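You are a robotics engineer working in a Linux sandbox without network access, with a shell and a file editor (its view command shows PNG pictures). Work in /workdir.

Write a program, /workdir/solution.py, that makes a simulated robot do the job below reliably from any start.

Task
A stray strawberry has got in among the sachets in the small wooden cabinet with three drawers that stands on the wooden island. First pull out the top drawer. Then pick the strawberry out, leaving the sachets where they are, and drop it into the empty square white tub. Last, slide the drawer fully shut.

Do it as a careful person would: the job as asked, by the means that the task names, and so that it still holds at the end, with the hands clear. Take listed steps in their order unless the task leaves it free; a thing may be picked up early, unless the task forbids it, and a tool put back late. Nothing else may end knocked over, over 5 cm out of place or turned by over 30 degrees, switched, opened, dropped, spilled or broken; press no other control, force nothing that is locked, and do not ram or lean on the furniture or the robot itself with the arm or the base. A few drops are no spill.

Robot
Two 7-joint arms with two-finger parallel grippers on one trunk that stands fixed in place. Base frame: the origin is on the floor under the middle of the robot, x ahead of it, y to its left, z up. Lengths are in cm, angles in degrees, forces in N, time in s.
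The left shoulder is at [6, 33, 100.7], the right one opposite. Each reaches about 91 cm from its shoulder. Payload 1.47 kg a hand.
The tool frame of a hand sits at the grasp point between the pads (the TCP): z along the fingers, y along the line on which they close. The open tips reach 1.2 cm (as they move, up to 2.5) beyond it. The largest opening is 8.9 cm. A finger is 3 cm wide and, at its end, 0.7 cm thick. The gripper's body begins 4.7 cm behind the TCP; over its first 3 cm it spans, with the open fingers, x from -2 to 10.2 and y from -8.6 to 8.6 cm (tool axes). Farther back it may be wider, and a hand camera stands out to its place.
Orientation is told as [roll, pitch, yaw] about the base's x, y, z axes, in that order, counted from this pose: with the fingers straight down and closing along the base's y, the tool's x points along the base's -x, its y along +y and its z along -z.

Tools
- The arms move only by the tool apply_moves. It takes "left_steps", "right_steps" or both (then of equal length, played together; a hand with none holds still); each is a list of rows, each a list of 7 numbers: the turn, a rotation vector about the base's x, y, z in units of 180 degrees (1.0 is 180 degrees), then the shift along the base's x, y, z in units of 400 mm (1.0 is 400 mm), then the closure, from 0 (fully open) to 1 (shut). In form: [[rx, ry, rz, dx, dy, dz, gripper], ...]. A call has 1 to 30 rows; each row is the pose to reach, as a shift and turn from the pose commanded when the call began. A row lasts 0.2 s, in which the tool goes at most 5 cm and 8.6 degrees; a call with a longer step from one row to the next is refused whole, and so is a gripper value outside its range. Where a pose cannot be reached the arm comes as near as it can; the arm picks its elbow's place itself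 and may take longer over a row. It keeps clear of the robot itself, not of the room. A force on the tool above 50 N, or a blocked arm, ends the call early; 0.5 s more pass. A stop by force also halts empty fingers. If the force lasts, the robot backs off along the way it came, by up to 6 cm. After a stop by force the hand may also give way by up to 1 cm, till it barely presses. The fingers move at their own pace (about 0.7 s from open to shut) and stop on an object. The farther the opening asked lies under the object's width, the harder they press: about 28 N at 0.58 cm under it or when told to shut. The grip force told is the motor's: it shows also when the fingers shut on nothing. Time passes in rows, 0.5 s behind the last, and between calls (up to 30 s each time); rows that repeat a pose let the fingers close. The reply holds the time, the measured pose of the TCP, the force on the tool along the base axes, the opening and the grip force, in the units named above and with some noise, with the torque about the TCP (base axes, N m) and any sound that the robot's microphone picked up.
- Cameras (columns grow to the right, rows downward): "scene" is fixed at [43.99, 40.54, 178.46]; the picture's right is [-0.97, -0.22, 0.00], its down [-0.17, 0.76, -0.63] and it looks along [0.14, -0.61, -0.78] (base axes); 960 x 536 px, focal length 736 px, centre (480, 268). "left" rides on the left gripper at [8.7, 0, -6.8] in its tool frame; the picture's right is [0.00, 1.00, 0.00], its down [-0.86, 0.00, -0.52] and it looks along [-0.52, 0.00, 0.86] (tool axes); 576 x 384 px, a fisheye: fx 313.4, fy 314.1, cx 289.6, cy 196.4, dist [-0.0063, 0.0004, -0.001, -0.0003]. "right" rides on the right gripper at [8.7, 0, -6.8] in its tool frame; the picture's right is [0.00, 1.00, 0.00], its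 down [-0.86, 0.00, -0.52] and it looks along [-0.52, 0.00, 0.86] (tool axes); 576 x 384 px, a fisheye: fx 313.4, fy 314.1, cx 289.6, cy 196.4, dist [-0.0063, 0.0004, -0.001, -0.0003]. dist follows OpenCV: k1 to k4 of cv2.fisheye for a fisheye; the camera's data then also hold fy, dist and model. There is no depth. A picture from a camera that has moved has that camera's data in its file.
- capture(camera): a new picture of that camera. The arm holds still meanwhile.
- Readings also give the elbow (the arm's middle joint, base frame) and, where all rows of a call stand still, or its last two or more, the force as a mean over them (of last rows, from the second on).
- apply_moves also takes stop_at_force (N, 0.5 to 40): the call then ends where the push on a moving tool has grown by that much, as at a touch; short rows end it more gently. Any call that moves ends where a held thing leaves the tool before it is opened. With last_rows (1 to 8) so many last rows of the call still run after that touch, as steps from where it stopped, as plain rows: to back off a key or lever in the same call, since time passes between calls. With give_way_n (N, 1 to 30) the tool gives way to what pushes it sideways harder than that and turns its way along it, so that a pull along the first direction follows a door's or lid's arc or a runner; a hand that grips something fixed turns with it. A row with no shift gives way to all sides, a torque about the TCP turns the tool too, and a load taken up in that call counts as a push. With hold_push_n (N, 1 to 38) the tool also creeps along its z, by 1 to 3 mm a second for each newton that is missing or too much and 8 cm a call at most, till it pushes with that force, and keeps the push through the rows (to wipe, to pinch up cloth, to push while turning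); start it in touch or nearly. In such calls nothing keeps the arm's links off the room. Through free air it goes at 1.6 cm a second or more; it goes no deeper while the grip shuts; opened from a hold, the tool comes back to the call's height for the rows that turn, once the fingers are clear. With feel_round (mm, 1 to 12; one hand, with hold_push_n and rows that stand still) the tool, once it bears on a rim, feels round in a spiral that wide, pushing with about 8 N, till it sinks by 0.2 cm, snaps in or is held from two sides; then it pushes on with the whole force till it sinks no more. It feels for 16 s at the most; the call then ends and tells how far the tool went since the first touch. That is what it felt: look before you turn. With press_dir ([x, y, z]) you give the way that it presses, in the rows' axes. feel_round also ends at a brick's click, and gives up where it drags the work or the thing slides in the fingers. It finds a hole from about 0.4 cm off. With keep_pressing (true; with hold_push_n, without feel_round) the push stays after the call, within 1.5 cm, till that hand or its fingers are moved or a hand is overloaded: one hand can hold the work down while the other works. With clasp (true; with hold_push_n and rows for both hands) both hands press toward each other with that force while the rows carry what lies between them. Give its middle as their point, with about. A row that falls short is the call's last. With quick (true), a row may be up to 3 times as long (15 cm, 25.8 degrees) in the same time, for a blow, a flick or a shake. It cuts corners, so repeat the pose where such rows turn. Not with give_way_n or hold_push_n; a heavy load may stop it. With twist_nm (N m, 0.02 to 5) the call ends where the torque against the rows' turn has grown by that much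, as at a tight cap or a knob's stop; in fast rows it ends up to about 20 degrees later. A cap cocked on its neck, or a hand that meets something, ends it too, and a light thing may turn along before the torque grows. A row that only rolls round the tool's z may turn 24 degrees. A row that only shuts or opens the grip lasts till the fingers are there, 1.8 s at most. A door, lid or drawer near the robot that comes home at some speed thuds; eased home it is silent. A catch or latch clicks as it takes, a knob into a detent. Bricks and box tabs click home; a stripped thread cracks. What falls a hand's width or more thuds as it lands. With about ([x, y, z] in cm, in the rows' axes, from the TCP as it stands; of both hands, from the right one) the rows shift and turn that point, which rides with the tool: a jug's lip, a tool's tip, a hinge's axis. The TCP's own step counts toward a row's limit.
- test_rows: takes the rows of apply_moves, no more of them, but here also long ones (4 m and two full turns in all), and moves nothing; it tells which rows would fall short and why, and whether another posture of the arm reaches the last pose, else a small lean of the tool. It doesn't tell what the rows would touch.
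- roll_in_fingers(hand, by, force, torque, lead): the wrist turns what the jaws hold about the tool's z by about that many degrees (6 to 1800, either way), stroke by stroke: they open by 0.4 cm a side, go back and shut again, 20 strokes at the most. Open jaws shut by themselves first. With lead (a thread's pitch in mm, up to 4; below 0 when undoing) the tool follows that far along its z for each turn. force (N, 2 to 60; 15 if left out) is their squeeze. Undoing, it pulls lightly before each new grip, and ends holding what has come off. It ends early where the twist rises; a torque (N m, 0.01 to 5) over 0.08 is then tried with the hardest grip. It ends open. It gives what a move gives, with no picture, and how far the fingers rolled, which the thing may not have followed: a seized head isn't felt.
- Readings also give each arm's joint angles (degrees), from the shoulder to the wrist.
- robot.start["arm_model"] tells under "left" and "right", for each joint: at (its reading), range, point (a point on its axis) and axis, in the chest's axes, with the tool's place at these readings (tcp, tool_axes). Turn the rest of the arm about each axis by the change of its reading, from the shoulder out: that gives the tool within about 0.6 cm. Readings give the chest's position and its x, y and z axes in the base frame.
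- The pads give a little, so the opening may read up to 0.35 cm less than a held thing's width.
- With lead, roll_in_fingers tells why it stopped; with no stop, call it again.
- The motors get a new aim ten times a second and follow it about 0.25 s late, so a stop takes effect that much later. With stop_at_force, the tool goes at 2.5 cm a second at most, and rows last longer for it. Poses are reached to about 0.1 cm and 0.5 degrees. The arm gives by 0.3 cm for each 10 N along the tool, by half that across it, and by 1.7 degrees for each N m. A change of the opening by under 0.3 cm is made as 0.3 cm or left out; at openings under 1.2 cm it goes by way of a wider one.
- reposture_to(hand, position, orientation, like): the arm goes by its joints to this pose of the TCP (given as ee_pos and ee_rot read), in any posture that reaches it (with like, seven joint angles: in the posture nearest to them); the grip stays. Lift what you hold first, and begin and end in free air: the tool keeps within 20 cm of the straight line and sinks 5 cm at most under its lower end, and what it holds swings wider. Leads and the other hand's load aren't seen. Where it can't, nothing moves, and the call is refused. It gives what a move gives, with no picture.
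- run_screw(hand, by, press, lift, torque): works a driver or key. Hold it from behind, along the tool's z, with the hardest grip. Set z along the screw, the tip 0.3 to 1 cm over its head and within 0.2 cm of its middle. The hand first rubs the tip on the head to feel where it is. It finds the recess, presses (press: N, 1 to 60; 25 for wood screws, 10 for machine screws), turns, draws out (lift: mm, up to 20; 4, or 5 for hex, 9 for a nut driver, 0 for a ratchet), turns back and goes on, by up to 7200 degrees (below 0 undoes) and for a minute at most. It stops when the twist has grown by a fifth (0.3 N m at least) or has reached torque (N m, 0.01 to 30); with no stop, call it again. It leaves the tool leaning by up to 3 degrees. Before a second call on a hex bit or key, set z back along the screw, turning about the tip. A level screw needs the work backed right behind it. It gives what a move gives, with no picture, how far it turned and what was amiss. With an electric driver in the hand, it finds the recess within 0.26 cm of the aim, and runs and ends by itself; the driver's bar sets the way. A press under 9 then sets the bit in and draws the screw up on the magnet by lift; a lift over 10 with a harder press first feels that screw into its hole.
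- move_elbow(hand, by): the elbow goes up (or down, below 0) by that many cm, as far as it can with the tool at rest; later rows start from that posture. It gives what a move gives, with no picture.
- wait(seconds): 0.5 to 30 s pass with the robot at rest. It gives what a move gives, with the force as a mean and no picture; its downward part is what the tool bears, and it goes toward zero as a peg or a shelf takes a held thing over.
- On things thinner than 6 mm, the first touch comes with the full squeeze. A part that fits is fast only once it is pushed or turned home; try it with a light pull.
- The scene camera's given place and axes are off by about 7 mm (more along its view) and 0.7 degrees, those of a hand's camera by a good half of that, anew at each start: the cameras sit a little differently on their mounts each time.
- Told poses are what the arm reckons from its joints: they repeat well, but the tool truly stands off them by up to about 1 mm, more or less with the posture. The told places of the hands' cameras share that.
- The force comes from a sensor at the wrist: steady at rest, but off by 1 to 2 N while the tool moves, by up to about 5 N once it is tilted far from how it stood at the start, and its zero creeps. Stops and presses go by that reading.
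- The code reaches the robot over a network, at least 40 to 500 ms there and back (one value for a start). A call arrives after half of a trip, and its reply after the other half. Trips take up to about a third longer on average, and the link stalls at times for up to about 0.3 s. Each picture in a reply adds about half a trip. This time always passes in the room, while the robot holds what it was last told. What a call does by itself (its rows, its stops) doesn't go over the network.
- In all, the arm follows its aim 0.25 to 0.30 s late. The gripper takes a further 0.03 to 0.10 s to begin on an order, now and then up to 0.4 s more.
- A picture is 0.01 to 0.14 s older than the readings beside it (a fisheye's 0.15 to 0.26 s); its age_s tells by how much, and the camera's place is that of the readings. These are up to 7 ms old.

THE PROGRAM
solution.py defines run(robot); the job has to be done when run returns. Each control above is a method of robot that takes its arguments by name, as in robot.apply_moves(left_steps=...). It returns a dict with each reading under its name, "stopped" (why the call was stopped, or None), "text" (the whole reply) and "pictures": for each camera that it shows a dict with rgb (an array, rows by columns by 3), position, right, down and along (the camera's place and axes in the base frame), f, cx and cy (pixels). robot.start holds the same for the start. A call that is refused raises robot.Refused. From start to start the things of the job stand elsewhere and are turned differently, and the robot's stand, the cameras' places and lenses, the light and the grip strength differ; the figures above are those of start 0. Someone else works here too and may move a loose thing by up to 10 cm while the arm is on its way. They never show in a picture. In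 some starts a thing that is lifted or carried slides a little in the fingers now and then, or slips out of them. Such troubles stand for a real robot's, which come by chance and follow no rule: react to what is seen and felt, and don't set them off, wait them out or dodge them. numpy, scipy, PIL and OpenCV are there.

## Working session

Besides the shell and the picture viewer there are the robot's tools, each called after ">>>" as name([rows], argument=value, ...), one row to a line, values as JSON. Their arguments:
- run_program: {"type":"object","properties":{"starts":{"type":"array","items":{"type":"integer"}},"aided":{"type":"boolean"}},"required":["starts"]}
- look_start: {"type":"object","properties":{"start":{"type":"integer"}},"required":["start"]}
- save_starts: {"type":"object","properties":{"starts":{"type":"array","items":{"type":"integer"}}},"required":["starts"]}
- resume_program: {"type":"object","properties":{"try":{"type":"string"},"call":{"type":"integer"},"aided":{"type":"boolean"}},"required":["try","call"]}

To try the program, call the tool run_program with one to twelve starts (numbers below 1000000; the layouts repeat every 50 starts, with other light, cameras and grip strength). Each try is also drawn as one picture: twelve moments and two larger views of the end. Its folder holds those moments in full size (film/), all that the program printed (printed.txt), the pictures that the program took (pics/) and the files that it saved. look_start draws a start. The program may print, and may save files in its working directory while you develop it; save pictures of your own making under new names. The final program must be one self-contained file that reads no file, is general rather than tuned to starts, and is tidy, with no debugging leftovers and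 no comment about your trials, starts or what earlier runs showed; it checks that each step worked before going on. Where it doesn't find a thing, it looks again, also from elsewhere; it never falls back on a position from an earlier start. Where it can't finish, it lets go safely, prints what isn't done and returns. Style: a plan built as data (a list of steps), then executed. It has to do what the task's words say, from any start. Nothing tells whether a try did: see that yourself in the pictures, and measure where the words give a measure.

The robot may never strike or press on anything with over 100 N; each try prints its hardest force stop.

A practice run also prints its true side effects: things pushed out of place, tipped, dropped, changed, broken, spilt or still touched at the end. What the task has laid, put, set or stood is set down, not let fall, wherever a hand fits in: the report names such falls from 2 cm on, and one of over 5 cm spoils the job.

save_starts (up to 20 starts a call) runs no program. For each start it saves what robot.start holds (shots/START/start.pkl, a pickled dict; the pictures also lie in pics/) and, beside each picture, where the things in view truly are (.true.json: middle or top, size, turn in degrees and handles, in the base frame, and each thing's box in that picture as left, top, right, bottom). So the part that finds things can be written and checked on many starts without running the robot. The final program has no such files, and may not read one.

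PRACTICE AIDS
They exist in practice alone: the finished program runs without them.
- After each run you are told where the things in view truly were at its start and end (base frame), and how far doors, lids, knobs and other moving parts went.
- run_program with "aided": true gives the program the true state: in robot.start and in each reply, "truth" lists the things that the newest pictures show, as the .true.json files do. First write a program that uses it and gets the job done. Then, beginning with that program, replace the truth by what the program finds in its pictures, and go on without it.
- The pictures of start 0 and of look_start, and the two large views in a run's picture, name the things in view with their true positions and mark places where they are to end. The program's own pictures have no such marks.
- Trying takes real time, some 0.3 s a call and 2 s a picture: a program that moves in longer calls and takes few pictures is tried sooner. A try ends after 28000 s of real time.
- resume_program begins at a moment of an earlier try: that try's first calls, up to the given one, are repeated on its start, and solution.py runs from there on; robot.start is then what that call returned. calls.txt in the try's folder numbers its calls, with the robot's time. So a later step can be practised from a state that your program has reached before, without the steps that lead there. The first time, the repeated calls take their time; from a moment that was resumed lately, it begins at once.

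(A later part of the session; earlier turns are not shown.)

```bash
cd /workdir/work; ls; ls src; wc -l src/*; cat build.py; cat src/a_head.py; cat src/z_dev.py; cat summ.py; cat ed.py
```

```text
base.py
build.py
cam.py
data.py
dims.pkl
e1.py
e2.py
e3.py
ed.py
f1.txt
f2.txt
fitdims.py
kin.py
m0.png
m10.png
m20.png
montage.py
ov.py
ovg.py
ovg2.py
src
src_016
summ.py
t_find.py
t_follow.py
t_plan.py
t_replay.py
t_sach.py
t_tub.py
x0.py
x1.py
z.png
z2.png
a_head.py
b_vision.py
c_robot0.py
d_arm.py
e_job.py
z_dev.py
   90 src/a_head.py
  501 src/b_vision.py
   47 src/c_robot0.py
  145 src/d_arm.py
  641 src/e_job.py
   49 src/z_dev.py
 1473 total
import sys,re
parts=['a_head','b_vision','c_robot0','d_arm','e_job']
def source(final=False,extra=()):
    s=''.join(open(f'/workdir/work/src/{n}.py').read() for n in parts)
    if final: return ''.join(l for l in s.splitlines(True) if not l.rstrip().endswith('# DEV'))
    return s+open('/workdir/work/src/z_dev.py').read()+''.join(open(e).read() for e in extra)
if __name__=='__main__':
    a=sys.argv[1:]
    s=source('final' in a,[x for x in a if x!='final']); compile(s,'solution.py','exec'); open('/workdir/solution.py','w').write(s); print(len(s.splitlines()),'lines')
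"""Take a stray strawberry out of a cabinet's top drawer, drop it into a tub and shut the drawer.

Lengths are in cm, angles in degrees, forces in N. The cabinet and the tub are found by fitting
their shapes to the pictures; the same fit corrects the cameras' mounting errors. The job itself
is the list PLAN at the end of the file.
"""
import contextlib
import functools
import itertools
from collections import Counter, namedtuple

import cv2
import numpy as np
from scipy.ndimage import map_coordinates
from scipy.spatial.transform import Rotation

UP = np.array([0.0, 0.0, 1.0])
ISLAND_TOP = 88.0
BERRY_RADIUS = 1.35
BERRY_MEAN_RADIUS = 1.5
BERRY_WIDTHS = (2.75, 3.3)
FULL_OPENING = 8.88


class Trouble(Exception):
    """A step did not work out."""


# ---------------------------------------------------------------- geometry

def unit(v):
    v = np.asarray(v, float)
    return v / np.maximum(np.linalg.norm(v, axis=-1, keepdims=True), 1e-9)


def wrap(angle):
    return (np.asarray(angle) + 180.0) % 360.0 - 180.0


def bearing(v):
    return np.degrees(np.arctan2(v[1], v[0]))


def heading(angle):
    a = np.radians(angle)
    return np.stack([np.cos(a), np.sin(a), np.zeros_like(a)], -1)


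def turn(vectors):
    """Rotation matrices for rotation vectors in degrees."""
    vectors = np.asarray(vectors, float)
    flat = Rotation.from_rotvec(np.radians(vectors).reshape(-1, 3)).as_matrix()
    return flat.reshape(vectors.shape[:-1] + (3, 3))


def ramp(x, zero, one):
    return np.clip((x - zero) / (one - zero), 0.0, 1.0)


def grid(*axes):
    return np.stack(np.meshgrid(*axes, indexing="ij"), -1).reshape(-1, len(axes)).astype(float)


def box(x0, x1, y0, y1, z0, z1):
    return np.array([[x0, y0, z0], [x1, y1, z1]], float)


def box_distance(points, boxes):
    """Distance of points from the nearest of some boxes, negative inside."""
    nearest = np.full(points.shape[:-1], np.inf, np.float32)
    coords = [np.ascontiguousarray(points[..., k], np.float32) for k in range(3)]
    for low, high in np.asarray(boxes, np.float32):
        gaps = [np.maximum(low[k] - c, c - high[k]) for k, c in enumerate(coords)]
        outside = np.sqrt(sum(np.maximum(g, 0) ** 2 for g in gaps))
        inside = np.minimum(np.maximum(np.maximum(gaps[0], gaps[1]), gaps[2]), 0)
        nearest = np.minimum(nearest, outside + inside)
    return nearest


def screened(points, eye, boxes):
    """Which points have one of the boxes between them and the eye."""
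    way = eye - points
    way[np.abs(way) < 1e-9] = 1e-9
    hidden = np.zeros(len(points), bool)
    for low, high in boxes:
        a, b = (low + 0.03 - points) / way, (high - 0.03 - points) / way
        enter, leave = np.minimum(a, b).max(1), np.maximum(a, b).min(1)
        hidden |= (leave > np.maximum(enter, 0)) & (enter < 1)
    return hidden



import pickle, time, traceback
DEV = dict(t=0.0, truth={}, views=[])
np.set_printoptions(suppress=True, linewidth=200)


def note(*a, t=None):
    if t is not None: DEV["t"] = t
    print("[%.0f]" % DEV["t"], *a)


def dev_truth(reply):
    for t in reply.get("truth") or []:
        DEV["truth"][t["name"]] = t
    DEV["fresh"] = [t["name"] for t in reply.get("truth") or []]


def dev_view(job, view, picture):
    view.number = len(DEV["views"])
    pic = dict(picture); pic["rgb"] = cv2.imencode(".png", np.asarray(picture["rgb"], np.uint8))[1]
    DEV["views"].append(dict(camera=view.camera, picture=pic, balls=np.vstack([a.balls() for a in job.arms]).astype(np.float32),
                             mean=job.world.mean.copy(), cov=job.world.cov.copy(), truth=dict(DEV["truth"]), t=DEV["t"]))


def dev_track(job, view, thing, fits):
    T, err = DEV["truth"], ""
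    if thing.name == "cabinet" and "sweetener drawer" in T:
        d = T["sweetener drawer"]
        err = "handle err %s travel true %s berry %s" % ((thing.handle() - d["handles"][0]).round(2), d["now"], T.get("strawberry", {}).get("centre"))
    if thing.name == "tub" and "plastic tub" in T:
        d = T["plastic tub"]
        err = "err %s" % (thing.pose[:2] - d["centre"][:2]).round(2)
    DEV["views"][view.number]["after"] = job.world.mean.copy()
    note("  see #%d" % view.number, view.camera, thing.name, fits, getattr(job.world, "last_fit", None), thing.pose.round(2), err)


_run = run


def run(robot):
    t = time.process_time()
    try:
        _run(robot)
    except Exception:
        traceback.print_exc()
        print(traceback.format_exc())
    print("cpu", round(time.process_time() - t, 1))
    pickle.dump(DEV["views"], open("views.pkl", "wb"))
import sys,glob,re,os
for d in sorted(sum((glob.glob(f'/workdir/runs/{a}*') for a in sys.argv[1:]),[]),key=lambda p:(p.split('/')[-1][:3],int(p.split('start')[-1]))):
    L=open(d+'/printed.txt').read().splitlines(); print('==',os.path.basename(d),'test_rows',sum('test_rows' in l for l in L),'looks',sum('see #' in l for l in L),L[-2][:90],L[-1])
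    held=False; out=[]
    for l in L:
        t=re.match(r'\[(\d+)\]',l); t=t.group(0) if t else ''
        if l.startswith('Trouble') or 'Traceback' in l or 'unwind' in l: out.append('\n   '+l[:150]+'\n  ')
        if 'heard' in l: out.append(t+'HEARD '+l.split('heard')[1][:25])
        m=re.search(r'grip ([\d.]+) -> ([\d.]+) ([\d.]+) F \[(.*?)\]',l)
        if m:
            a=float(m.group(1)); F=[float(x) for x in m.group(4).split()]
            held=a==0
            if held: out.append(t+'grip dF %s'%[round(x-y,1) for x,y in zip(F,F0)])
            elif a<3.5: out.append(t+'BERRY %s>%s %sN'%m.groups()[:3])
        m=re.search(r'move .* F \[(.*?)\]',l)
        if m:
            F=[float(x) for x in m.group(1).split()]
            if held: out.append('slide%s%s'%([round(x-y,1) for x,y in zip(F,F0)],'S' if 'stopped' in l else ''))
            else: F0=F
        if ' drag ' in l: out.append(l)
        if ' width ' in l: out.append(l.split('] ')[1])
        if 'see #' in l and ('False' in l or 'find' in l): out.append(t+'MISS '+' '.join(l.split()[2:7]))
    print('  ',' '.join(out))
def sub(f,a,b,n=1):
    p='/workdir/work/src/'+f; s=open(p).read(); assert s.count(a)>=1,(f,a)
    if n==1: assert s.count(a)==1,(f,a,s.count(a))
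    open(p,'w').write(s.replace(a,b))
def between(f,a,b,new):
    """replace from the start of a up to (not including) b"""
    p='/workdir/work/src/'+f; s=open(p).read(); assert s.count(a)==1,(f,a,s.count(a))
    i=s.index(a); j=s.index(b,i+len(a)); open(p,'w').write(s[:i]+new+s[j:])
```

```bash
cd /workdir/work; cat src/b_vision.py
```

```text
# ---------------------------------------------------------------- pictures

Spot = namedtuple("Spot", "ray spread radius roundness fill")


class View:
    """One picture, its camera and maps of what its pixels look like."""

    def __init__(self, camera, picture, robot_balls):
        self.camera = camera
        u, _, v = np.linalg.svd(np.column_stack([picture[k] for k in ("right", "down", "along")]))
        self.told_axes, self.told_eye = u @ v, np.array(picture["position"], float)
        self.focal = np.array([picture["f"], picture.get("fy", picture["f"])], float)
        self.centre = np.array([picture["cx"], picture["cy"]], float)
        self.fisheye = np.array(picture["dist"]) if picture.get("model") == "fisheye" else None
        self.correct(np.zeros(6))
        self.rgb = cv2.GaussianBlur(np.asarray(picture["rgb"], np.float32), (0, 0), 0.8)
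        self.height, self.width = self.rgb.shape[:2]
        self._classify()
        self._mask(robot_balls)

    def _classify(self):
        r, g, b = np.moveaxis(self.rgb + 10.0, -1, 0)
        light = np.log((r + g + b) / 3)
        warmth = np.log(r / b)
        bright = (light > np.median(light)) & (r < 258)
        cast = np.clip(np.percentile(warmth[bright], 8), -0.15, 0.2) if bright.any() else 0.0
        warmth -= cast
        hue = (np.log(g / b) - cast / 2) / np.maximum(warmth, 0.05)
        self.features = np.stack([light, warmth], -1)
        grey = ramp(np.abs(warmth), 0.42, 0.22)
        self.looks = {
            "plain": grey * ramp(np.abs(light - cv2.GaussianBlur(light, (0, 0), 2.5)), 0.2, 0.08),
            "pale": grey * ramp(light - np.median(light), -0.7, -0.3),
            "wood": ramp(warmth, 0.15, 0.3) * ramp(warmth, 1.4, 1.1) * ramp(hue, 0.42, 0.55),
            "coloured": 1 - grey,
            "red": ramp(np.log(r / g) - cast / 2, 0.45, 0.8) * ramp(hue, 0.26, 0.14),
        }

    def _mask(self, balls):
        free = np.ones((self.height, self.width), np.uint8)
        offset = balls[:, :3] - self.eye
        distance = np.linalg.norm(offset, axis=1)
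        ahead = (offset @ self.axes[:, 2] > 0.4 * distance) & (distance > 2 * balls[:, 3])
        radii = self.focal[0] * balls[ahead, 3] / (offset[ahead] @ self.axes[:, 2]) + 3
        for (x, y), radius in zip(self.project(balls[ahead, :3]), radii):
            cv2.circle(free, (int(x), int(y)), int(radius), 0, -1)
        free[:3], free[-3:], free[:, :3], free[:, -3:] = 0, 0, 0, 0
        self.free = free.astype(np.float32)

    def correct(self, error):
        """Apply a mounting error: a shift and a turn in the camera's own axes."""
        self.eye = self.told_eye + self.told_axes @ error[:3]
        self.axes = self.told_axes @ turn(error[3:])

    def _stretch(self, angle):
        return 1 + sum(k * angle ** (2 * n + 2) for n, k in enumerate(self.fisheye))

    def project(self, points):
        q = (points - self.eye) @ self.axes
        if self.fisheye is None:
            scale = 1 / np.maximum(q[..., 2], 1e-3)
        else:
            radius = np.hypot(q[..., 0], q[..., 1]) + 1e-9
            angle = np.minimum(np.arctan2(radius, q[..., 2]), 1.5)
            scale = angle * self._stretch(angle) / radius
        return q[..., :2] * scale[..., None] * self.focal + self.centre

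    def rays(self, pixels):
        m = (np.asarray(pixels, float) - self.centre) / self.focal
        radius = np.linalg.norm(m, axis=-1, keepdims=True) + 1e-9
        if self.fisheye is None:
            angle = np.arctan(radius)
        else:
            angle = radius
            for _ in range(5):
                angle = radius / self._stretch(angle)
        return np.concatenate([m / radius * np.sin(angle), np.cos(angle)], -1) @ self.axes.T

    def at(self, image, pixels):
        """Values of a map at the nearest pixels."""
        x = np.clip(pixels[..., 0] + 0.5, 0, self.width - 1).astype(int)
        y = np.clip(pixels[..., 1] + 0.5, 0, self.height - 1).astype(int)
        return image[y, x]

    def between(self, image, pixels):
        """Interpolated values of a map."""
        return map_coordinates(image, [pixels[..., 1], pixels[..., 0]], order=1, mode="nearest")

    def red_spots(self):
        """Each red patch's central ray, its rays' spread, angular radius, roundness and share of red."""
        red = self.looks["red"] > 0.5
        joined = cv2.morphologyEx(red.astype(np.uint8), cv2.MORPH_CLOSE, np.ones((3, 3), np.uint8))
        for contour in cv2.findContours(joined, cv2.RETR_EXTERNAL, cv2.CHAIN_APPROX_SIMPLE)[0]:
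            if cv2.contourArea(contour) < 15:
                continue
            inside = cv2.fillConvexPoly(np.zeros_like(joined), cv2.convexHull(contour), 1) > 0
            rays = self.rays(np.argwhere(inside)[:, ::-1])
            spread = np.cov(rays.T)
            narrow, wide = 2 * np.sqrt(np.linalg.eigvalsh(spread)[1:])
            yield Spot(unit(rays.mean(0)), spread, np.sqrt(narrow * wide), narrow / wide, red[inside].mean())


# ---------------------------------------------------------------- the things and their shapes

Outline = namedtuple("Outline", "points along inward look slides")


class Thing:
    """A rigid shape on the island. Its pose is x, y, yaw, lift and a drawer's travel."""

    def __init__(self, pose):
        self.pose = pose

    @staticmethod
    def place(points, poses):
        """Points of the shape in the base frame, for one pose or many."""
        poses = np.asarray(poses)[..., None, :]
        cos, sin = np.cos(np.radians(poses[..., 2])), np.sin(np.radians(poses[..., 2]))
        x, y, z = points[..., 0], points[..., 1], points[..., 2]
        return np.stack([poses[..., 0] + cos * x - sin * y, poses[..., 1] + sin * x + cos * y,
                         ISLAND_TOP + poses[..., 3] + z], -1)

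    def point(self, x, y, z):
        return self.place(np.array([[x, y, z]], float), self.pose)[0]

    def local(self, points):
        return (points - self.point(0, 0, 0)) @ turn(UP * self.yaw)

    @property
    def yaw(self):
        return float(self.pose[2])

    def distance(self, points):
        return box_distance(self.local(points), self.boxes())

    def screens(self, points, eye):
        return screened(self.local(points), self.local(eye), self.boxes())

    def moved(self, pose):
        return type(self)(np.array(pose, float))

    def alternatives(self):
        """Clusters of poses that it may have instead."""
        steps = np.linspace(-0.6, 0.6, 7)
        cluster = self.pose + grid(steps, steps, np.linspace(-3, 3, 5), [0], [0])
        return [cluster + shift for shift in grid([-1.4, 0, 1.4], [-1.4, 0, 1.4], [0], [0], [0])]


class Cabinet(Thing):
    """Origin under the middle of the carcass's front; x points into it, y to its left."""

    name = "cabinet"
    yaw_span = 180.0
    FULL_TRAVEL = 12.0
    PITCH = 10.62
    HANDLE = (-4.45, 0.0, 26.1)
    CARCASS = box(0, 18, -10.98, 10.98, 0, 33)
    FRONT = box(-1.7, -0.37, -10.02, 10.02, 22.08, 30.85)
    TRAY = box(-0.37, 15.4, -9.54, 9.54, 22.4, 26.58)
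    TRAY_WALL = 0.5
    TRAY_FLOOR = 23.1
    SACHET_THICKNESS = 0.4

    @property
    def travel(self):
        return float(self.pose[4])

    @property
    def inward(self):
        return heading(self.yaw)

    def handle(self):
        return self.point(*self.HANDLE) - self.travel * self.inward

    def alternatives(self):
        """Also those with the drawer out by another length and the carcass or the handle in place."""
        clusters, steps = super().alternatives(), [-0.3, 0, 0.3]
        cluster = self.pose + grid(steps, steps, [0], [0], steps)
        for change in np.linspace(0, self.FULL_TRAVEL, 15) - self.travel:
            for carcass_follows in (0, 1):
                clusters.append(cluster + change * np.r_[carcass_follows * self.inward[:2], 0, 0, 1])
        return clusters

    def fronts(self):
        return [self.FRONT - [self.travel * (k == 0), 0, self.PITCH * k] for k in range(3)]

    def tray(self):
        return self.TRAY - [self.travel, 0, 0]

    def boxes(self, top_handle=True):
        (x0, y0, z0), (x1, y1, z1) = self.tray()
        wall = self.TRAY_WALL
        tray = [box(x0, x1, y0, y1, z0, self.TRAY_FLOOR),
                box(x0, x0 + wall, y0, y1, z0, z1),
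                box(x0, x1, y0, y0 + wall, z0, z1), box(x0, x1, y1 - wall, y1, z0, z1)]
        x, _, z = self.HANDLE
        bow = box(x - 0.45, self.FRONT[0, 0], -4.3, 4.3, z - 0.45, z + 0.45)
        handles = [bow - [self.travel * (k == 0), 0, self.PITCH * k] for k in range(3)]
        return [self.CARCASS] + self.fronts() + tray + handles[0 if top_handle else 1:]

    def screens(self, points, eye):
        return screened(self.local(points), self.local(eye), self.boxes()[:8])

    def patches(self):
        """Groups of points on the faces, with their look and the share that must have it."""
        top = grid([1.5, 6, 11, 16.5], [-9.5, 0, 9.5], [33])
        fronts = grid([-1.7], [-8, -5.5, 5.5, 8], [6, 16, 24, 28.5])
        fronts[fronts[:, 2] > 22, 0] -= self.travel
        beside = grid([-1.7], [-13.5, 13.5], [10, 16, 22, 28])
        return [(top, "wood", 1.0), (fronts, "pale", 1.0), (beside, "coloured", 0.5)]

    def outline(self, eye):
        """Points on those edges that stand out as seen from the eye."""
        seen_from = self.local(eye)
        parts = [(self.CARCASS, "wood", False)]
        parts += [(front, "pale", k == 0) for k, front in enumerate(self.fronts())]
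        if self.travel > 4:
            parts.append((np.minimum(self.tray(), [0, 99, 99]), "pale", True))
        rows, axes = [], np.eye(3)
        for number, (corners, look, slides) in enumerate(parts):
            for a, i, j in itertools.product(range(3), (0, 1), (0, 1)):
                b, c = (a + 1) % 3, (a + 2) % 3
                normals = [axes[b] * (2 * i - 1), axes[c] * (2 * j - 1)]
                base = axes[b] * corners[i, b] + axes[c] * corners[j, c]
                facing = [(seen_from - base) @ n > 0 for n in normals]
                length = corners[1, a] - corners[0, a]
                lid_edge = number == 0 and (a, i, j) == (1, 1, 0) and all(facing)
                if (facing[0] == facing[1] and not lid_edge) or length < 3:
                    continue
                if number == 4 and (a, j) != (0, 1):
                    continue
                inward = -normals[1 if facing[0] else 0]
                for t in np.linspace(0.7, length - 0.7, int(length / 1.3)):
                    rows.append((base + axes[a] * (corners[0, a] + t), axes[a], inward, look, slides))
        outline = Outline(*map(np.array, zip(*rows)))
        shown = ~screened(outline.points, seen_from, [part[0] for part in parts])
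        return Outline(*(column[shown] for column in outline))


class Tub(Thing):
    """Origin under its middle."""

    name = "tub"
    yaw_span = 90.0
    HALF = np.array([5.9, 6.4])
    HEIGHT = 10.0
    FLOOR = 0.5
    RIM = 0.7
    CORNER = 2.0
    TAPER = 1.15

    def boxes(self):
        (x, y), wall, top = self.HALF, self.RIM + 0.3, self.HEIGHT
        return [box(-x, x, -y, wall - y, 0, top), box(-x, x, y - wall, y, 0, top),
                box(-x, wall - x, -y, y, 0, top), box(x - wall, x, -y, y, 0, top)]

    def ring(self, inset, height, count):
        """Points on the straight parts of a ring round the tub, and their outward normals."""
        points, normals = [], []
        for axis, sign in itertools.product((0, 1), (-1, 1)):
            reach = self.HALF[1 - axis] - self.CORNER
            for t in np.linspace(-reach, reach, count):
                normal = np.eye(3)[axis] * sign
                points.append(normal * (self.HALF[axis] - inset) + np.eye(3)[1 - axis] * t + UP * height)
                normals.append(normal)
        return np.array(points), np.array(normals)

    def patches(self):
        return [(grid([-3, 0, 3], [-3.3, 0, 3.3], [self.HEIGHT]), "plain", 1.0),
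                (self.ring(2.0, self.HEIGHT, 4)[0], "plain", 0.9),
                (self.ring(0.5, self.HEIGHT, 3)[0], "pale", 0.7),
                (self.ring(-1.8, self.HEIGHT, 3)[0], "coloured", 0.5)]

    def outline(self, eye):
        seen_from = self.local(eye)
        outer, out = self.ring(0, self.HEIGHT, 9)
        inner, _ = self.ring(self.RIM, self.HEIGHT, 9)
        foot, _ = self.ring(self.TAPER, 0, 9)
        far = np.sum((seen_from - outer) * out, 1) < 0
        leaning = unit(out - UP * self.TAPER / self.HEIGHT)
        wall_shows = np.sum((seen_from - outer) * leaning, 1) > 0
        points = np.vstack([outer[~wall_shows], inner[~far], foot[wall_shows]])
        normals = np.vstack([out[~wall_shows], out[~far], out[wall_shows]])
        inward = np.vstack([-out[~wall_shows], out[~far], np.tile(UP, (wall_shows.sum(), 1))])
        return Outline(points, np.cross(UP, normals), inward, np.full(len(points), "pale"),
                       np.zeros(len(points), bool))


# ---------------------------------------------------------------- finding and following them

Hit = namedtuple("Hit", "pose merit view")
Fit = namedtuple("Fit", "mean cov share score")


class Trace:
    """A thing's outline as one picture shows it."""

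    def __init__(self, view, thing, screens):
        self.view, self.thing = view, thing
        outline = thing.outline(view.eye)
        points = thing.place(outline.points, thing.pose)
        self.total = len(points)
        shown = view.at(view.free, view.project(points)) > 0
        for other in screens:
            shown &= ~other.screens(points, view.eye)
        self.outline = outline = Outline(*(column[shown] for column in outline))
        self.count = int(shown.sum())
        self.pixels = self.project(thing.pose)
        step = [view.project(thing.place(outline.points + 0.1 * way, thing.pose)) - self.pixels
                for way in (outline.along, outline.inward)]
        self.along = unit(step[0])
        self.inward = self.along[:, ::-1] * [-1, 1]
        self.inward *= np.where(np.sum(self.inward * step[1], 1) < 0, -1, 1)[:, None]
        self.scale = view.focal[0] / np.linalg.norm(points[shown] - view.eye, axis=1)

    def project(self, poses):
        poses = np.asarray(poses)
        slid = (poses[..., 4:] - self.thing.pose[4]) * self.outline.slides
        points = self.outline.points - slid[..., None] * [1, 0, 0]
        return self.view.project(self.thing.place(points, poses))

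    def right_look(self, pixels):
        """How far the pixels (outline points along the last axis) look like the thing."""
        view = self.view
        return np.where(self.outline.look == "wood", view.at(view.looks["wood"], pixels),
                        view.at(view.looks["pale"], pixels))

    def contrast(self, poses, width):
        """For each pose, how strongly the outline's points lie on edges about that wide."""
        view, pixels, total = self.view, self.project(poses), 0.0
        for share in (0.4, 1.0):
            step = self.inward * np.maximum(share * width * self.scale, 1.5 * share + 0.5)[:, None]
            jump = view.at(view.features, pixels + step) - view.at(view.features, pixels - step)
            total += np.tanh(np.linalg.norm(jump, axis=-1) / 0.3) * self.right_look(pixels + step)
        return total.sum(-1) / 2

    def match(self, reach):
        """The best edge within reach pixels of each point: its place and whether it is one."""
        view = self.view
        offsets = np.arange(-reach - 1, reach + 1.01, 0.25)
        line = self.pixels + offsets[:, None, None] * self.inward
        band = line + np.array([-1.5, 0, 1.5])[:, None, None, None] * self.along
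        profile = np.stack([view.between(view.rgb[..., k], band).mean(0) for k in range(3)], -1)
        jump = np.linalg.norm(profile[8:] - profile[:-8], axis=-1)
        level = np.maximum(profile[8:], profile[:-8]).mean(-1) + 40
        offsets, line = offsets[4:-4], line[4:-4]
        fitting = 0.25 + 0.75 * self.right_look(line + 2.5 * self.inward)
        peak = np.zeros(jump.shape, bool)
        peak[1:-1] = (jump[1:-1] >= jump[:-2]) & (jump[1:-1] > jump[2:])
        strength = peak * fitting * np.tanh(jump / level / 0.5)
        best = np.argmax(strength * np.exp(-0.4 * (offsets[:, None] / reach) ** 2), 0)
        each = np.arange(self.count)
        return line[best, each], strength[best, each] > 0.2


def best_of(view, thing, cluster, width, screens):
    """The pose of a cluster at which the thing's outline lies best on the picture's edges."""
    trace = Trace(view, thing.moved(cluster.mean(0)), screens)
    scores = trace.contrast(cluster, width) * (trace.count >= 12)
    return Hit(cluster[np.argmax(scores)], scores.max() / (0.6 * trace.count + 0.4 * trace.total + 1), view)


def search(view, thing, poses, screens):
    """The poses, among those given or near them, that fit the picture best, with their merits."""
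    rough = np.ones(len(poses))
    for points, look, share in thing.patches():
        live = np.flatnonzero(rough > 0.2)
        image = view.looks[look] * view.free + 0.45 * (1 - view.free)
        for chunk in np.array_split(live, len(live) // 20000 + 1):
            found = view.at(image, view.project(thing.place(points, poses[chunk]))).mean(1)
            rough[chunk] *= np.minimum(found / share, 1.0) + 0.1 * found * (share < 1)
    hits = []
    for _ in range(30):
        if rough.max() < 0.25:
            break
        pose = poses[np.argmax(rough)]
        prior = min(rough.max(), 1.0)
        rough[(np.linalg.norm(poses[:, :2] - pose[:2], axis=1) < 3.1)
              & (np.abs(wrap(poses[:, 2] - pose[2])) < 20)] = 0
        for width in (2.0, 1.2, 0.6, 0.3):
            steps = np.arange(-2, 3) * width
            cluster = pose + grid(0.5 * steps, 0.5 * steps, 3.5 * steps, [0], [0])
            pose, merit, _ = best_of(view, thing, cluster, width, screens)
        hits.append(Hit(pose, np.sqrt(prior) * merit, view))
    return hits


class World:
    """Kalman estimate of the cameras' mounting errors and of the cabinet's and the tub's poses."""

    SLOTS = {"scene": slice(0, 6), "left": slice(6, 12), "right": slice(12, 18),
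             "cabinet": slice(18, 23), "tub": slice(23, 28)}

    def __init__(self):
        self.mean = np.zeros(28)
        self.cov = np.diag(np.square([0.7, 0.7, 1.0] + [0.7] * 3 + [0.4] * 12
                                     + [2, 2, 5, 0.1, 0.1] + [2, 2, 5, 0.1, 0.01]))
        self.cabinet = Cabinet(self.mean[self.SLOTS["cabinet"]])
        self.tub = Tub(self.mean[self.SLOTS["tub"]])
        self.found = []

    def doubt(self, thing, place=0.0, yaw=0.0, travel=0.0):
        """Allow for the thing having moved by about this much."""
        slot = self.SLOTS[thing.name]
        self.cov[slot, slot] += np.diag(np.square([place, place, yaw, 0, travel]))

    def screens(self, thing):
        return [other for other in self.found if other is not thing]

    def adopt(self, view):
        view.correct(self.mean[self.SLOTS[view.camera]])

    def fit(self, view, thing, pose):
        """The estimate as it would be with the thing's outline drawn from this pose onto the edges."""
        camera, slot = self.SLOTS[view.camera], self.SLOTS[thing.name]
        mean, used = self.mean.copy(), np.r_[camera, slot]
        mean[slot] = pose
        jump = mean - self.mean
        prior = self.cov + np.outer(jump, jump)
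        prior[slot, slot] += 0.01 * (jump @ jump) * np.diag([1, 1, 4, 0, 1])
        information = np.linalg.inv(prior)
        for reach in (0.7, 0.5, 0.35, 0.25, 0.16):
            view.correct(mean[camera])
            trace = Trace(view, thing.moved(mean[slot]), self.screens(thing))
            if trace.count < 12:
                return None
            pixels = max(2.0, reach * np.median(trace.scale))
            edges, real = trace.match(pixels)

            def misfit(values):
                view.correct(values[:6])
                return np.sum((trace.project(values[6:]) - edges) * trace.inward, 1)

            for _ in range(3):
                miss = misfit(mean[used])
                slope = np.zeros((trace.count, len(mean)))
                for index, nudge in zip(used, 0.01 * np.eye(len(used))):
                    slope[:, index] = (misfit(mean[used] + nudge) - miss) / 0.01
                weight = real / (1 + (miss / (0.35 * pixels)) ** 2) / 1.5 ** 2
                total = information + slope.T @ (weight[:, None] * slope)
                mean -= np.linalg.solve(total, slope.T @ (weight * miss) + information @ (mean - self.mean))
        good = real & (np.abs(misfit(mean[used])) < 1.3)
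        parts = [good[trace.outline.slides], good[~trace.outline.slides]]
        share = min([good.mean()] + [part.mean() + 0.1 for part in parts if len(part) >= 15])
        return Fit(mean, np.linalg.inv(total), share, (share - 0.5) * np.sqrt(trace.count))

    def follow(self, view, thing):
        """Fit the thing to the picture at or near the place where it is thought to be.

        True if it fits, False if it doesn't, None if too little of it would show to tell.
        """
        best = self.fit(view, thing, thing.pose)
        self.adopt(view)
        if best is None:
            return None
        self.last_fit = [round(float(best.share), 2), round(float(best.score), 1)]  # DEV
        if best.share < 0.88:
            hits = [best_of(view, thing, cluster, 0.3, self.screens(thing)) for cluster in thing.alternatives()]
            hits.sort(key=lambda hit: -hit.merit)
            others = [self.fit(view, thing, hit.pose) for hit in hits[:3]]
            better = [fit for fit in others if fit and fit.score > max(best.score + 0.5, 1.7)]
            best = max(better, key=lambda fit: fit.score, default=best)
            self.last_fit += [round(float(best.share), 2), round(float(best.score), 1)]  # DEV
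        fits = bool(best.share > 0.62)
        if fits:
            self.mean[:], self.cov = best.mean, best.cov
        self.adopt(view)
        return fits

    def find(self, views, thing, near=None):
        """Search the pictures for the thing, anywhere or near a point; True if it is found."""
        centre, span, step = ([55, 0], [70, 115], 2.0) if near is None else (near, [14, 14], 1.5)
        poses = grid(*[np.arange(c - s, c + s, step) for c, s in zip(centre, span)],
                     np.arange(-thing.yaw_span, thing.yaw_span, 12.0), [thing.pose[3]], [thing.pose[4]])
        poses = poses[np.hypot(poses[:, 0], poses[:, 1]) > 30]
        if thing is self.cabinet:
            poses = poses[np.abs(wrap(poses[:, 2] - bearing(poses.T))) < 75]
        for view in views:
            self.adopt(view)
        hits = [search(view, thing, poses, self.screens(thing)) for view in views]

        def votes(hit):
            return hit.merit + sum(max((other.merit ** 2 for other in seen
                                        if np.linalg.norm(other.pose[:2] - hit.pose[:2]) < 3), default=0)
                                   for seen in hits)

        likely = sorted((hit for seen in hits for hit in seen if hit.merit > 0.42), key=votes, reverse=True)
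        self.last_merits = [round(float(x), 2) for x in (likely[0].merit, votes(likely[0]), *max([(votes(h), h.merit) for seen in hits for h in seen if np.linalg.norm(h.pose[:2] - likely[0].pose[:2]) > 4], default=(0, 0)))] if likely else []  # DEV
        for pose, _, view in likely[:3]:
            kept = self.mean.copy(), self.cov.copy()
            thing.pose[:] = pose
            self.doubt(thing, place=2.0, yaw=5.0)
            if self.follow(view, thing):
                if thing not in self.found:
                    self.found.append(thing)
                return True
            self.mean[:], self.cov = kept
        return False
```

```bash
cd /workdir/work; cat src/c_robot0.py src/d_arm.py
```

```text
# ---------------------------------------------------------------- the robot

FINGERS_DOWN = np.diag([-1.0, 1.0, -1.0])
FINGER_HALF_WIDTH = 1.55
CAMERA_PLACE = np.array([8.7, 0.0, -6.8])
CAMERA_SIGHT = np.array([-0.42, 0.0, 0.91])


def fingertip(opening):
    """How far the fingertips reach beyond the TCP."""
    return np.sqrt(5.5 ** 2 - (opening / 2 - 0.9) ** 2) - 3.0


@functools.lru_cache(64)
def hand_shape(opening, spacing):
    """Points on the surface of the gripper, its camera and the wrist, in tool axes."""
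    tip, half = fingertip(opening), opening / 2

    def slab(z0, z1, x0, x1, y0, y1, spacing):
        """Surface of a solid whose x and y spans run from x0, y0 at z0 to x1, y1 at z1."""
        spans = [max(np.ptp(x0), np.ptp(x1)), max(np.ptp(y0), np.ptp(y1)), abs(z1 - z0)]
        steps = [max(spacing, 0.8), max(spacing, 0.8), spacing]
        t = grid(*[np.linspace(0, 1, int(np.ceil(s / d)) + 1) for s, d in zip(spans, steps)])
        t = t[np.any((t == 0) | (t == 1), 1)]
        x = np.outer(1 - t[:, 2], x0) + np.outer(t[:, 2], x1)
        y = np.outer(1 - t[:, 2], y0) + np.outer(t[:, 2], y1)
        return np.column_stack([x[:, 0] + t[:, 0] * np.diff(x)[:, 0], y[:, 0] + t[:, 1] * np.diff(y)[:, 0],
                                z0 + t[:, 2] * (z1 - z0)])

    pad, back, link = (half, half + 0.75), (half, half + 1.3), (half, half + 2.0)
    knuckle = (half, min(half + 5.0, 8.7))
    finger = np.vstack([
        slab(tip, tip - 3.9, (-1.55, 1.55), (-1.55, 1.55), pad, pad, spacing),
        slab(tip - 0.9, tip - 4.0, (-0.8, 0.8), (-0.8, 0.8), back, back, spacing),
        slab(tip - 3.9, tip - 7.0, (-1.5, 1.5), (-1.5, 1.5), link, knuckle, spacing),
        slab(tip - 7.0, tip - 9.5, (-0.8, 0.8), (-0.8, 0.8), knuckle, knuckle, max(spacing, 1.0))])
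    wide = max(spacing, 1.2)
    return np.vstack([
        finger, finger * [1, -1, 1],
        slab(-4.7, -8.0, (-2.2, 2.2), (-2.75, 2.75), (-5.1, 5.1), (-5.1, 5.1), spacing),
        slab(-8.0, -15.0, (-2.75, 2.75), (-3.8, 3.8), (-5.1, 5.1), (-4.8, 4.8), wide),
        slab(-15.0, -29.0, (-4.2, 4.2), (-4.2, 4.2), (-4.2, 4.2), (-4.2, 4.2), 2.5),
        slab(-8.3, -12.2, (-5.8, -3.3), (-5.8, -3.3), (-1.7, 1.7), (-1.7, 1.7), wide),
        slab(-6.3, -10.0, (7.4, 11.0), (7.4, 11.0), (-1.3, 1.3), (-1.3, 1.3), wide),
        slab(-8.6, -13.0, (7.0, 9.0), (2.0, 4.5), (-0.6, 0.6), (-0.6, 0.6), wide)])



def tool_axes(poses):
    """The tool's axes at hand poses.

    A hand pose is the TCP's x, y and z, the fingers' lean from straight down toward x and toward
    y, and their twist. The twist is not wrapped: it tells which way round the wrist has rolled.
    """
    poses = np.asarray(poses, float)
    lean = np.stack([poses[..., 4], -poses[..., 3], 0 * poses[..., 3]], -1)
    return turn(lean) @ turn(UP * poses[..., 5:]) @ FINGERS_DOWN


def shifted(pose, shift):
    return pose + np.r_[shift, 0, 0, 0]


def drawn_back(pose, distance):
    return shifted(pose, -distance * tool_axes(pose)[:, 2])


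def sweep(start, goal):
    """About how far the hand's parts travel between two poses."""
    change = goal - start
    return np.linalg.norm(change[..., :3], axis=-1) + 0.2 * np.linalg.norm(change[..., 3:], axis=-1)


def poses_between(start, goal, spacing):
    return np.linspace(start, goal, int(sweep(start, goal) / spacing) + 2)


class Arm:
    """One arm: its readings, its reach and straight moves of its hand."""

    TCP_TO_WRIST = 24.68
    WRIST_OFFSET = 7.6
    SHOULDER_TO_WRIST = 64.88

    def __init__(self, robot, side):
        self.robot, self.side = robot, side
        self.sign = 1 if side == "left" else -1
        start = robot.start
        in_chest = np.array(start["arm_model"][side]["point"][0])
        self.shoulder = start["chest position"] + in_chest @ np.array(start["chest axes"])
        angles = start[f"{side}_joint angles"]
        self.read(start, self.sign * (180 + angles[6] - angles[0] - angles[2]))
        self.asked_opening = FULL_OPENING

    def read(self, reply, expected_twist):
        def reading(name):
            return np.array(reply[f"{self.side}_{name}"], float)

        self.axes = Rotation.from_euler("xyz", reading("ee_rot"), degrees=True).as_matrix() @ FINGERS_DOWN
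        fingers = self.axes[:, 2]
        lean = unit(fingers[:2]) * np.degrees(np.arccos(np.clip(-fingers[2], -1, 1)))
        twist = bearing(turn([-lean[1], lean[0], 0]) @ -self.axes[:, 0])
        self.pose = np.r_[reading("ee_pos"), lean, expected_twist + wrap(twist - expected_twist)]
        self.elbow, self.force = reading("elbow"), reading("force")
        self.opening, self.grip_force = float(reading("grip_width")), float(reading("grasp_force"))
        self.angles = reading("joint angles")  # DEV

    def balls(self):
        """Balls (x, y, z, radius) that cover the arm, to leave it out of the pictures."""
        tcp, fingers = self.pose[:3], self.axes[:, 2]
        flange = tcp - self.TCP_TO_WRIST * fingers
        aside = np.cross(np.cross(fingers, self.elbow - flange), fingers)
        wrist = flange + self.WRIST_OFFSET * unit(aside)
        links = [(self.shoulder, self.elbow, 7.5), (self.elbow, wrist, 6.5),
                 (wrist, flange, 6.0), (flange, tcp - 9 * fingers, 5.0)]
        hand = hand_shape(self.opening, 0.8)
        hand = hand[(hand[:, 2] > -8) & (hand[:, 0] < 5)] @ self.axes.T + tcp
        parts = [(np.linspace(a, b, 10), radius) for a, b, radius in links] + [(hand, 0.5)]
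        return np.vstack([np.column_stack([points, np.full(len(points), r)]) for points, r in parts])

    def poses(self, point, in_tool, tilt, azimuth, roll):
        """Poses that bring tool points onto a point, with the fingers tilted toward an azimuth.

        At roll 0 the camera is under the fingers, at 90 on their inner side, at 180 over them.
        """
        tilt, azimuth, roll = np.broadcast_arrays(np.atleast_1d(tilt), azimuth, roll)
        poses = np.column_stack([np.zeros((len(tilt), 3)), tilt[:, None] * heading(azimuth)[:, :2],
                                 azimuth + self.sign * roll])
        poses[:, :3] = point - (tool_axes(poses) @ np.asarray(in_tool, float)[..., None])[..., 0]
        return poses

    def toward(self, point):
        return bearing(point - self.shoulder)

    def spare_reach(self, poses):
        """How much farther the arm could stretch at these poses."""
        fingers = tool_axes(poses)[..., 2]
        span = poses[..., :3] - self.TCP_TO_WRIST * fingers - self.shoulder
        along = np.sum(span * fingers, -1)
        across = np.linalg.norm(np.cross(span, fingers), axis=-1)
        return self.SHOULDER_TO_WRIST - np.hypot(along, across - self.WRIST_OFFSET)

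    def rows(self, poses):
        turns = Rotation.from_matrix(tool_axes(poses) @ self.axes.T).as_rotvec(degrees=True)
        closure = np.full(len(poses), 1 - self.asked_opening / FULL_OPENING)
        rows = np.column_stack([turns / 180, (poses[:, :3] - self.pose[:3]) / 40, closure])
        return {f"{self.side}_steps": rows.tolist()}

    def can_follow(self, path):
        """Whether the robot finds the way through these poses within the arm's reach."""
        legs = list(zip([self.pose] + path, path))
        spacing = max(sum(sweep(*leg) for leg in legs) / (29 - len(legs)), 2.0)
        poses = np.vstack([poses_between(*leg, spacing)[1:] for leg in legs])
        text = self.robot.test_rows(**self.rows(poses))["text"]
        if "fall short" in text: note("test_rows", np.round(path).astype(int).tolist(), text[text.index("(") :][:110])  # DEV
        return "fall short" not in text

    def move(self, goal, pace=2.5, **options):
        """Go straight to a pose, by pace cm a row on average. Returns why it stopped, if it did."""
        change = goal - self.pose
        attitudes = Rotation.from_matrix(tool_axes(np.linspace(self.pose, goal, 11)))
        turning = 10 * np.degrees((attitudes[1:] * attitudes[:-1].inv()).magnitude().max())
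        extent = max(np.linalg.norm(change[:3]), 0.5 * turning)
        share = np.linspace(0, 1, int(extent / pace) + 3)[1:]
        poses = self.pose + np.outer(share * share * (3 - 2 * share), change)
        for batch in np.array_split(poses, len(poses) // 30 + 1):
            reply = self.robot.apply_moves(**self.rows(batch), **options)
            self.read(reply, (self.pose[5] + batch[-1, 5]) / 2)
            note("move", self.side, goal.round(1), "->", (self.pose - goal).round(2), self.angles.round(), "F", self.force, "grip", self.opening, self.grip_force, reply["stopped"], [l for l in reply["text"].split("\n") if l.startswith("heard") or "reach" in l], t=reply["time_s"])  # DEV
            if reply["stopped"]:
                return str(reply["stopped"])
        return "out of reach" if sweep(self.pose, goal) > 1.0 else None

    def go(self, goal, pace=2.5, **options):
        stopped = self.move(goal, pace, **options)
        if stopped:
            raise Trouble(f"the {self.side} hand stopped on its way: {stopped}")

    def unwind(self, azimuth):
        """Go by the joints to a plain posture high up near the shoulder, facing the azimuth."""
        pose = self.poses(self.shoulder + 33 * heading(azimuth) + 30 * UP, [0, 0, 0], 45, azimuth, 180)[0]
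        orientation = Rotation.from_matrix(tool_axes(pose) @ FINGERS_DOWN).as_euler("xyz", degrees=True)
        reply = self.robot.reposture_to(hand=self.side, position=pose[:3].tolist(), orientation=orientation.tolist(),
                                        like=[float(-self.sign * azimuth), -55, 0, 125, 0, 65, 0])
        self.read(reply, pose[5])
        note("unwind", pose.round(1), (self.pose - pose).round(2), self.angles.round(), reply["stopped"], t=reply["time_s"])  # DEV

    def set_opening(self, opening, **options):
        self.asked_opening = min(opening, FULL_OPENING)
        self.read(self.robot.apply_moves(**self.rows(self.pose[None]), **options), self.pose[5])
        note("grip", round(opening, 2), "->", self.opening, self.grip_force, "F", self.force, self.pose.round(2))  # DEV
```

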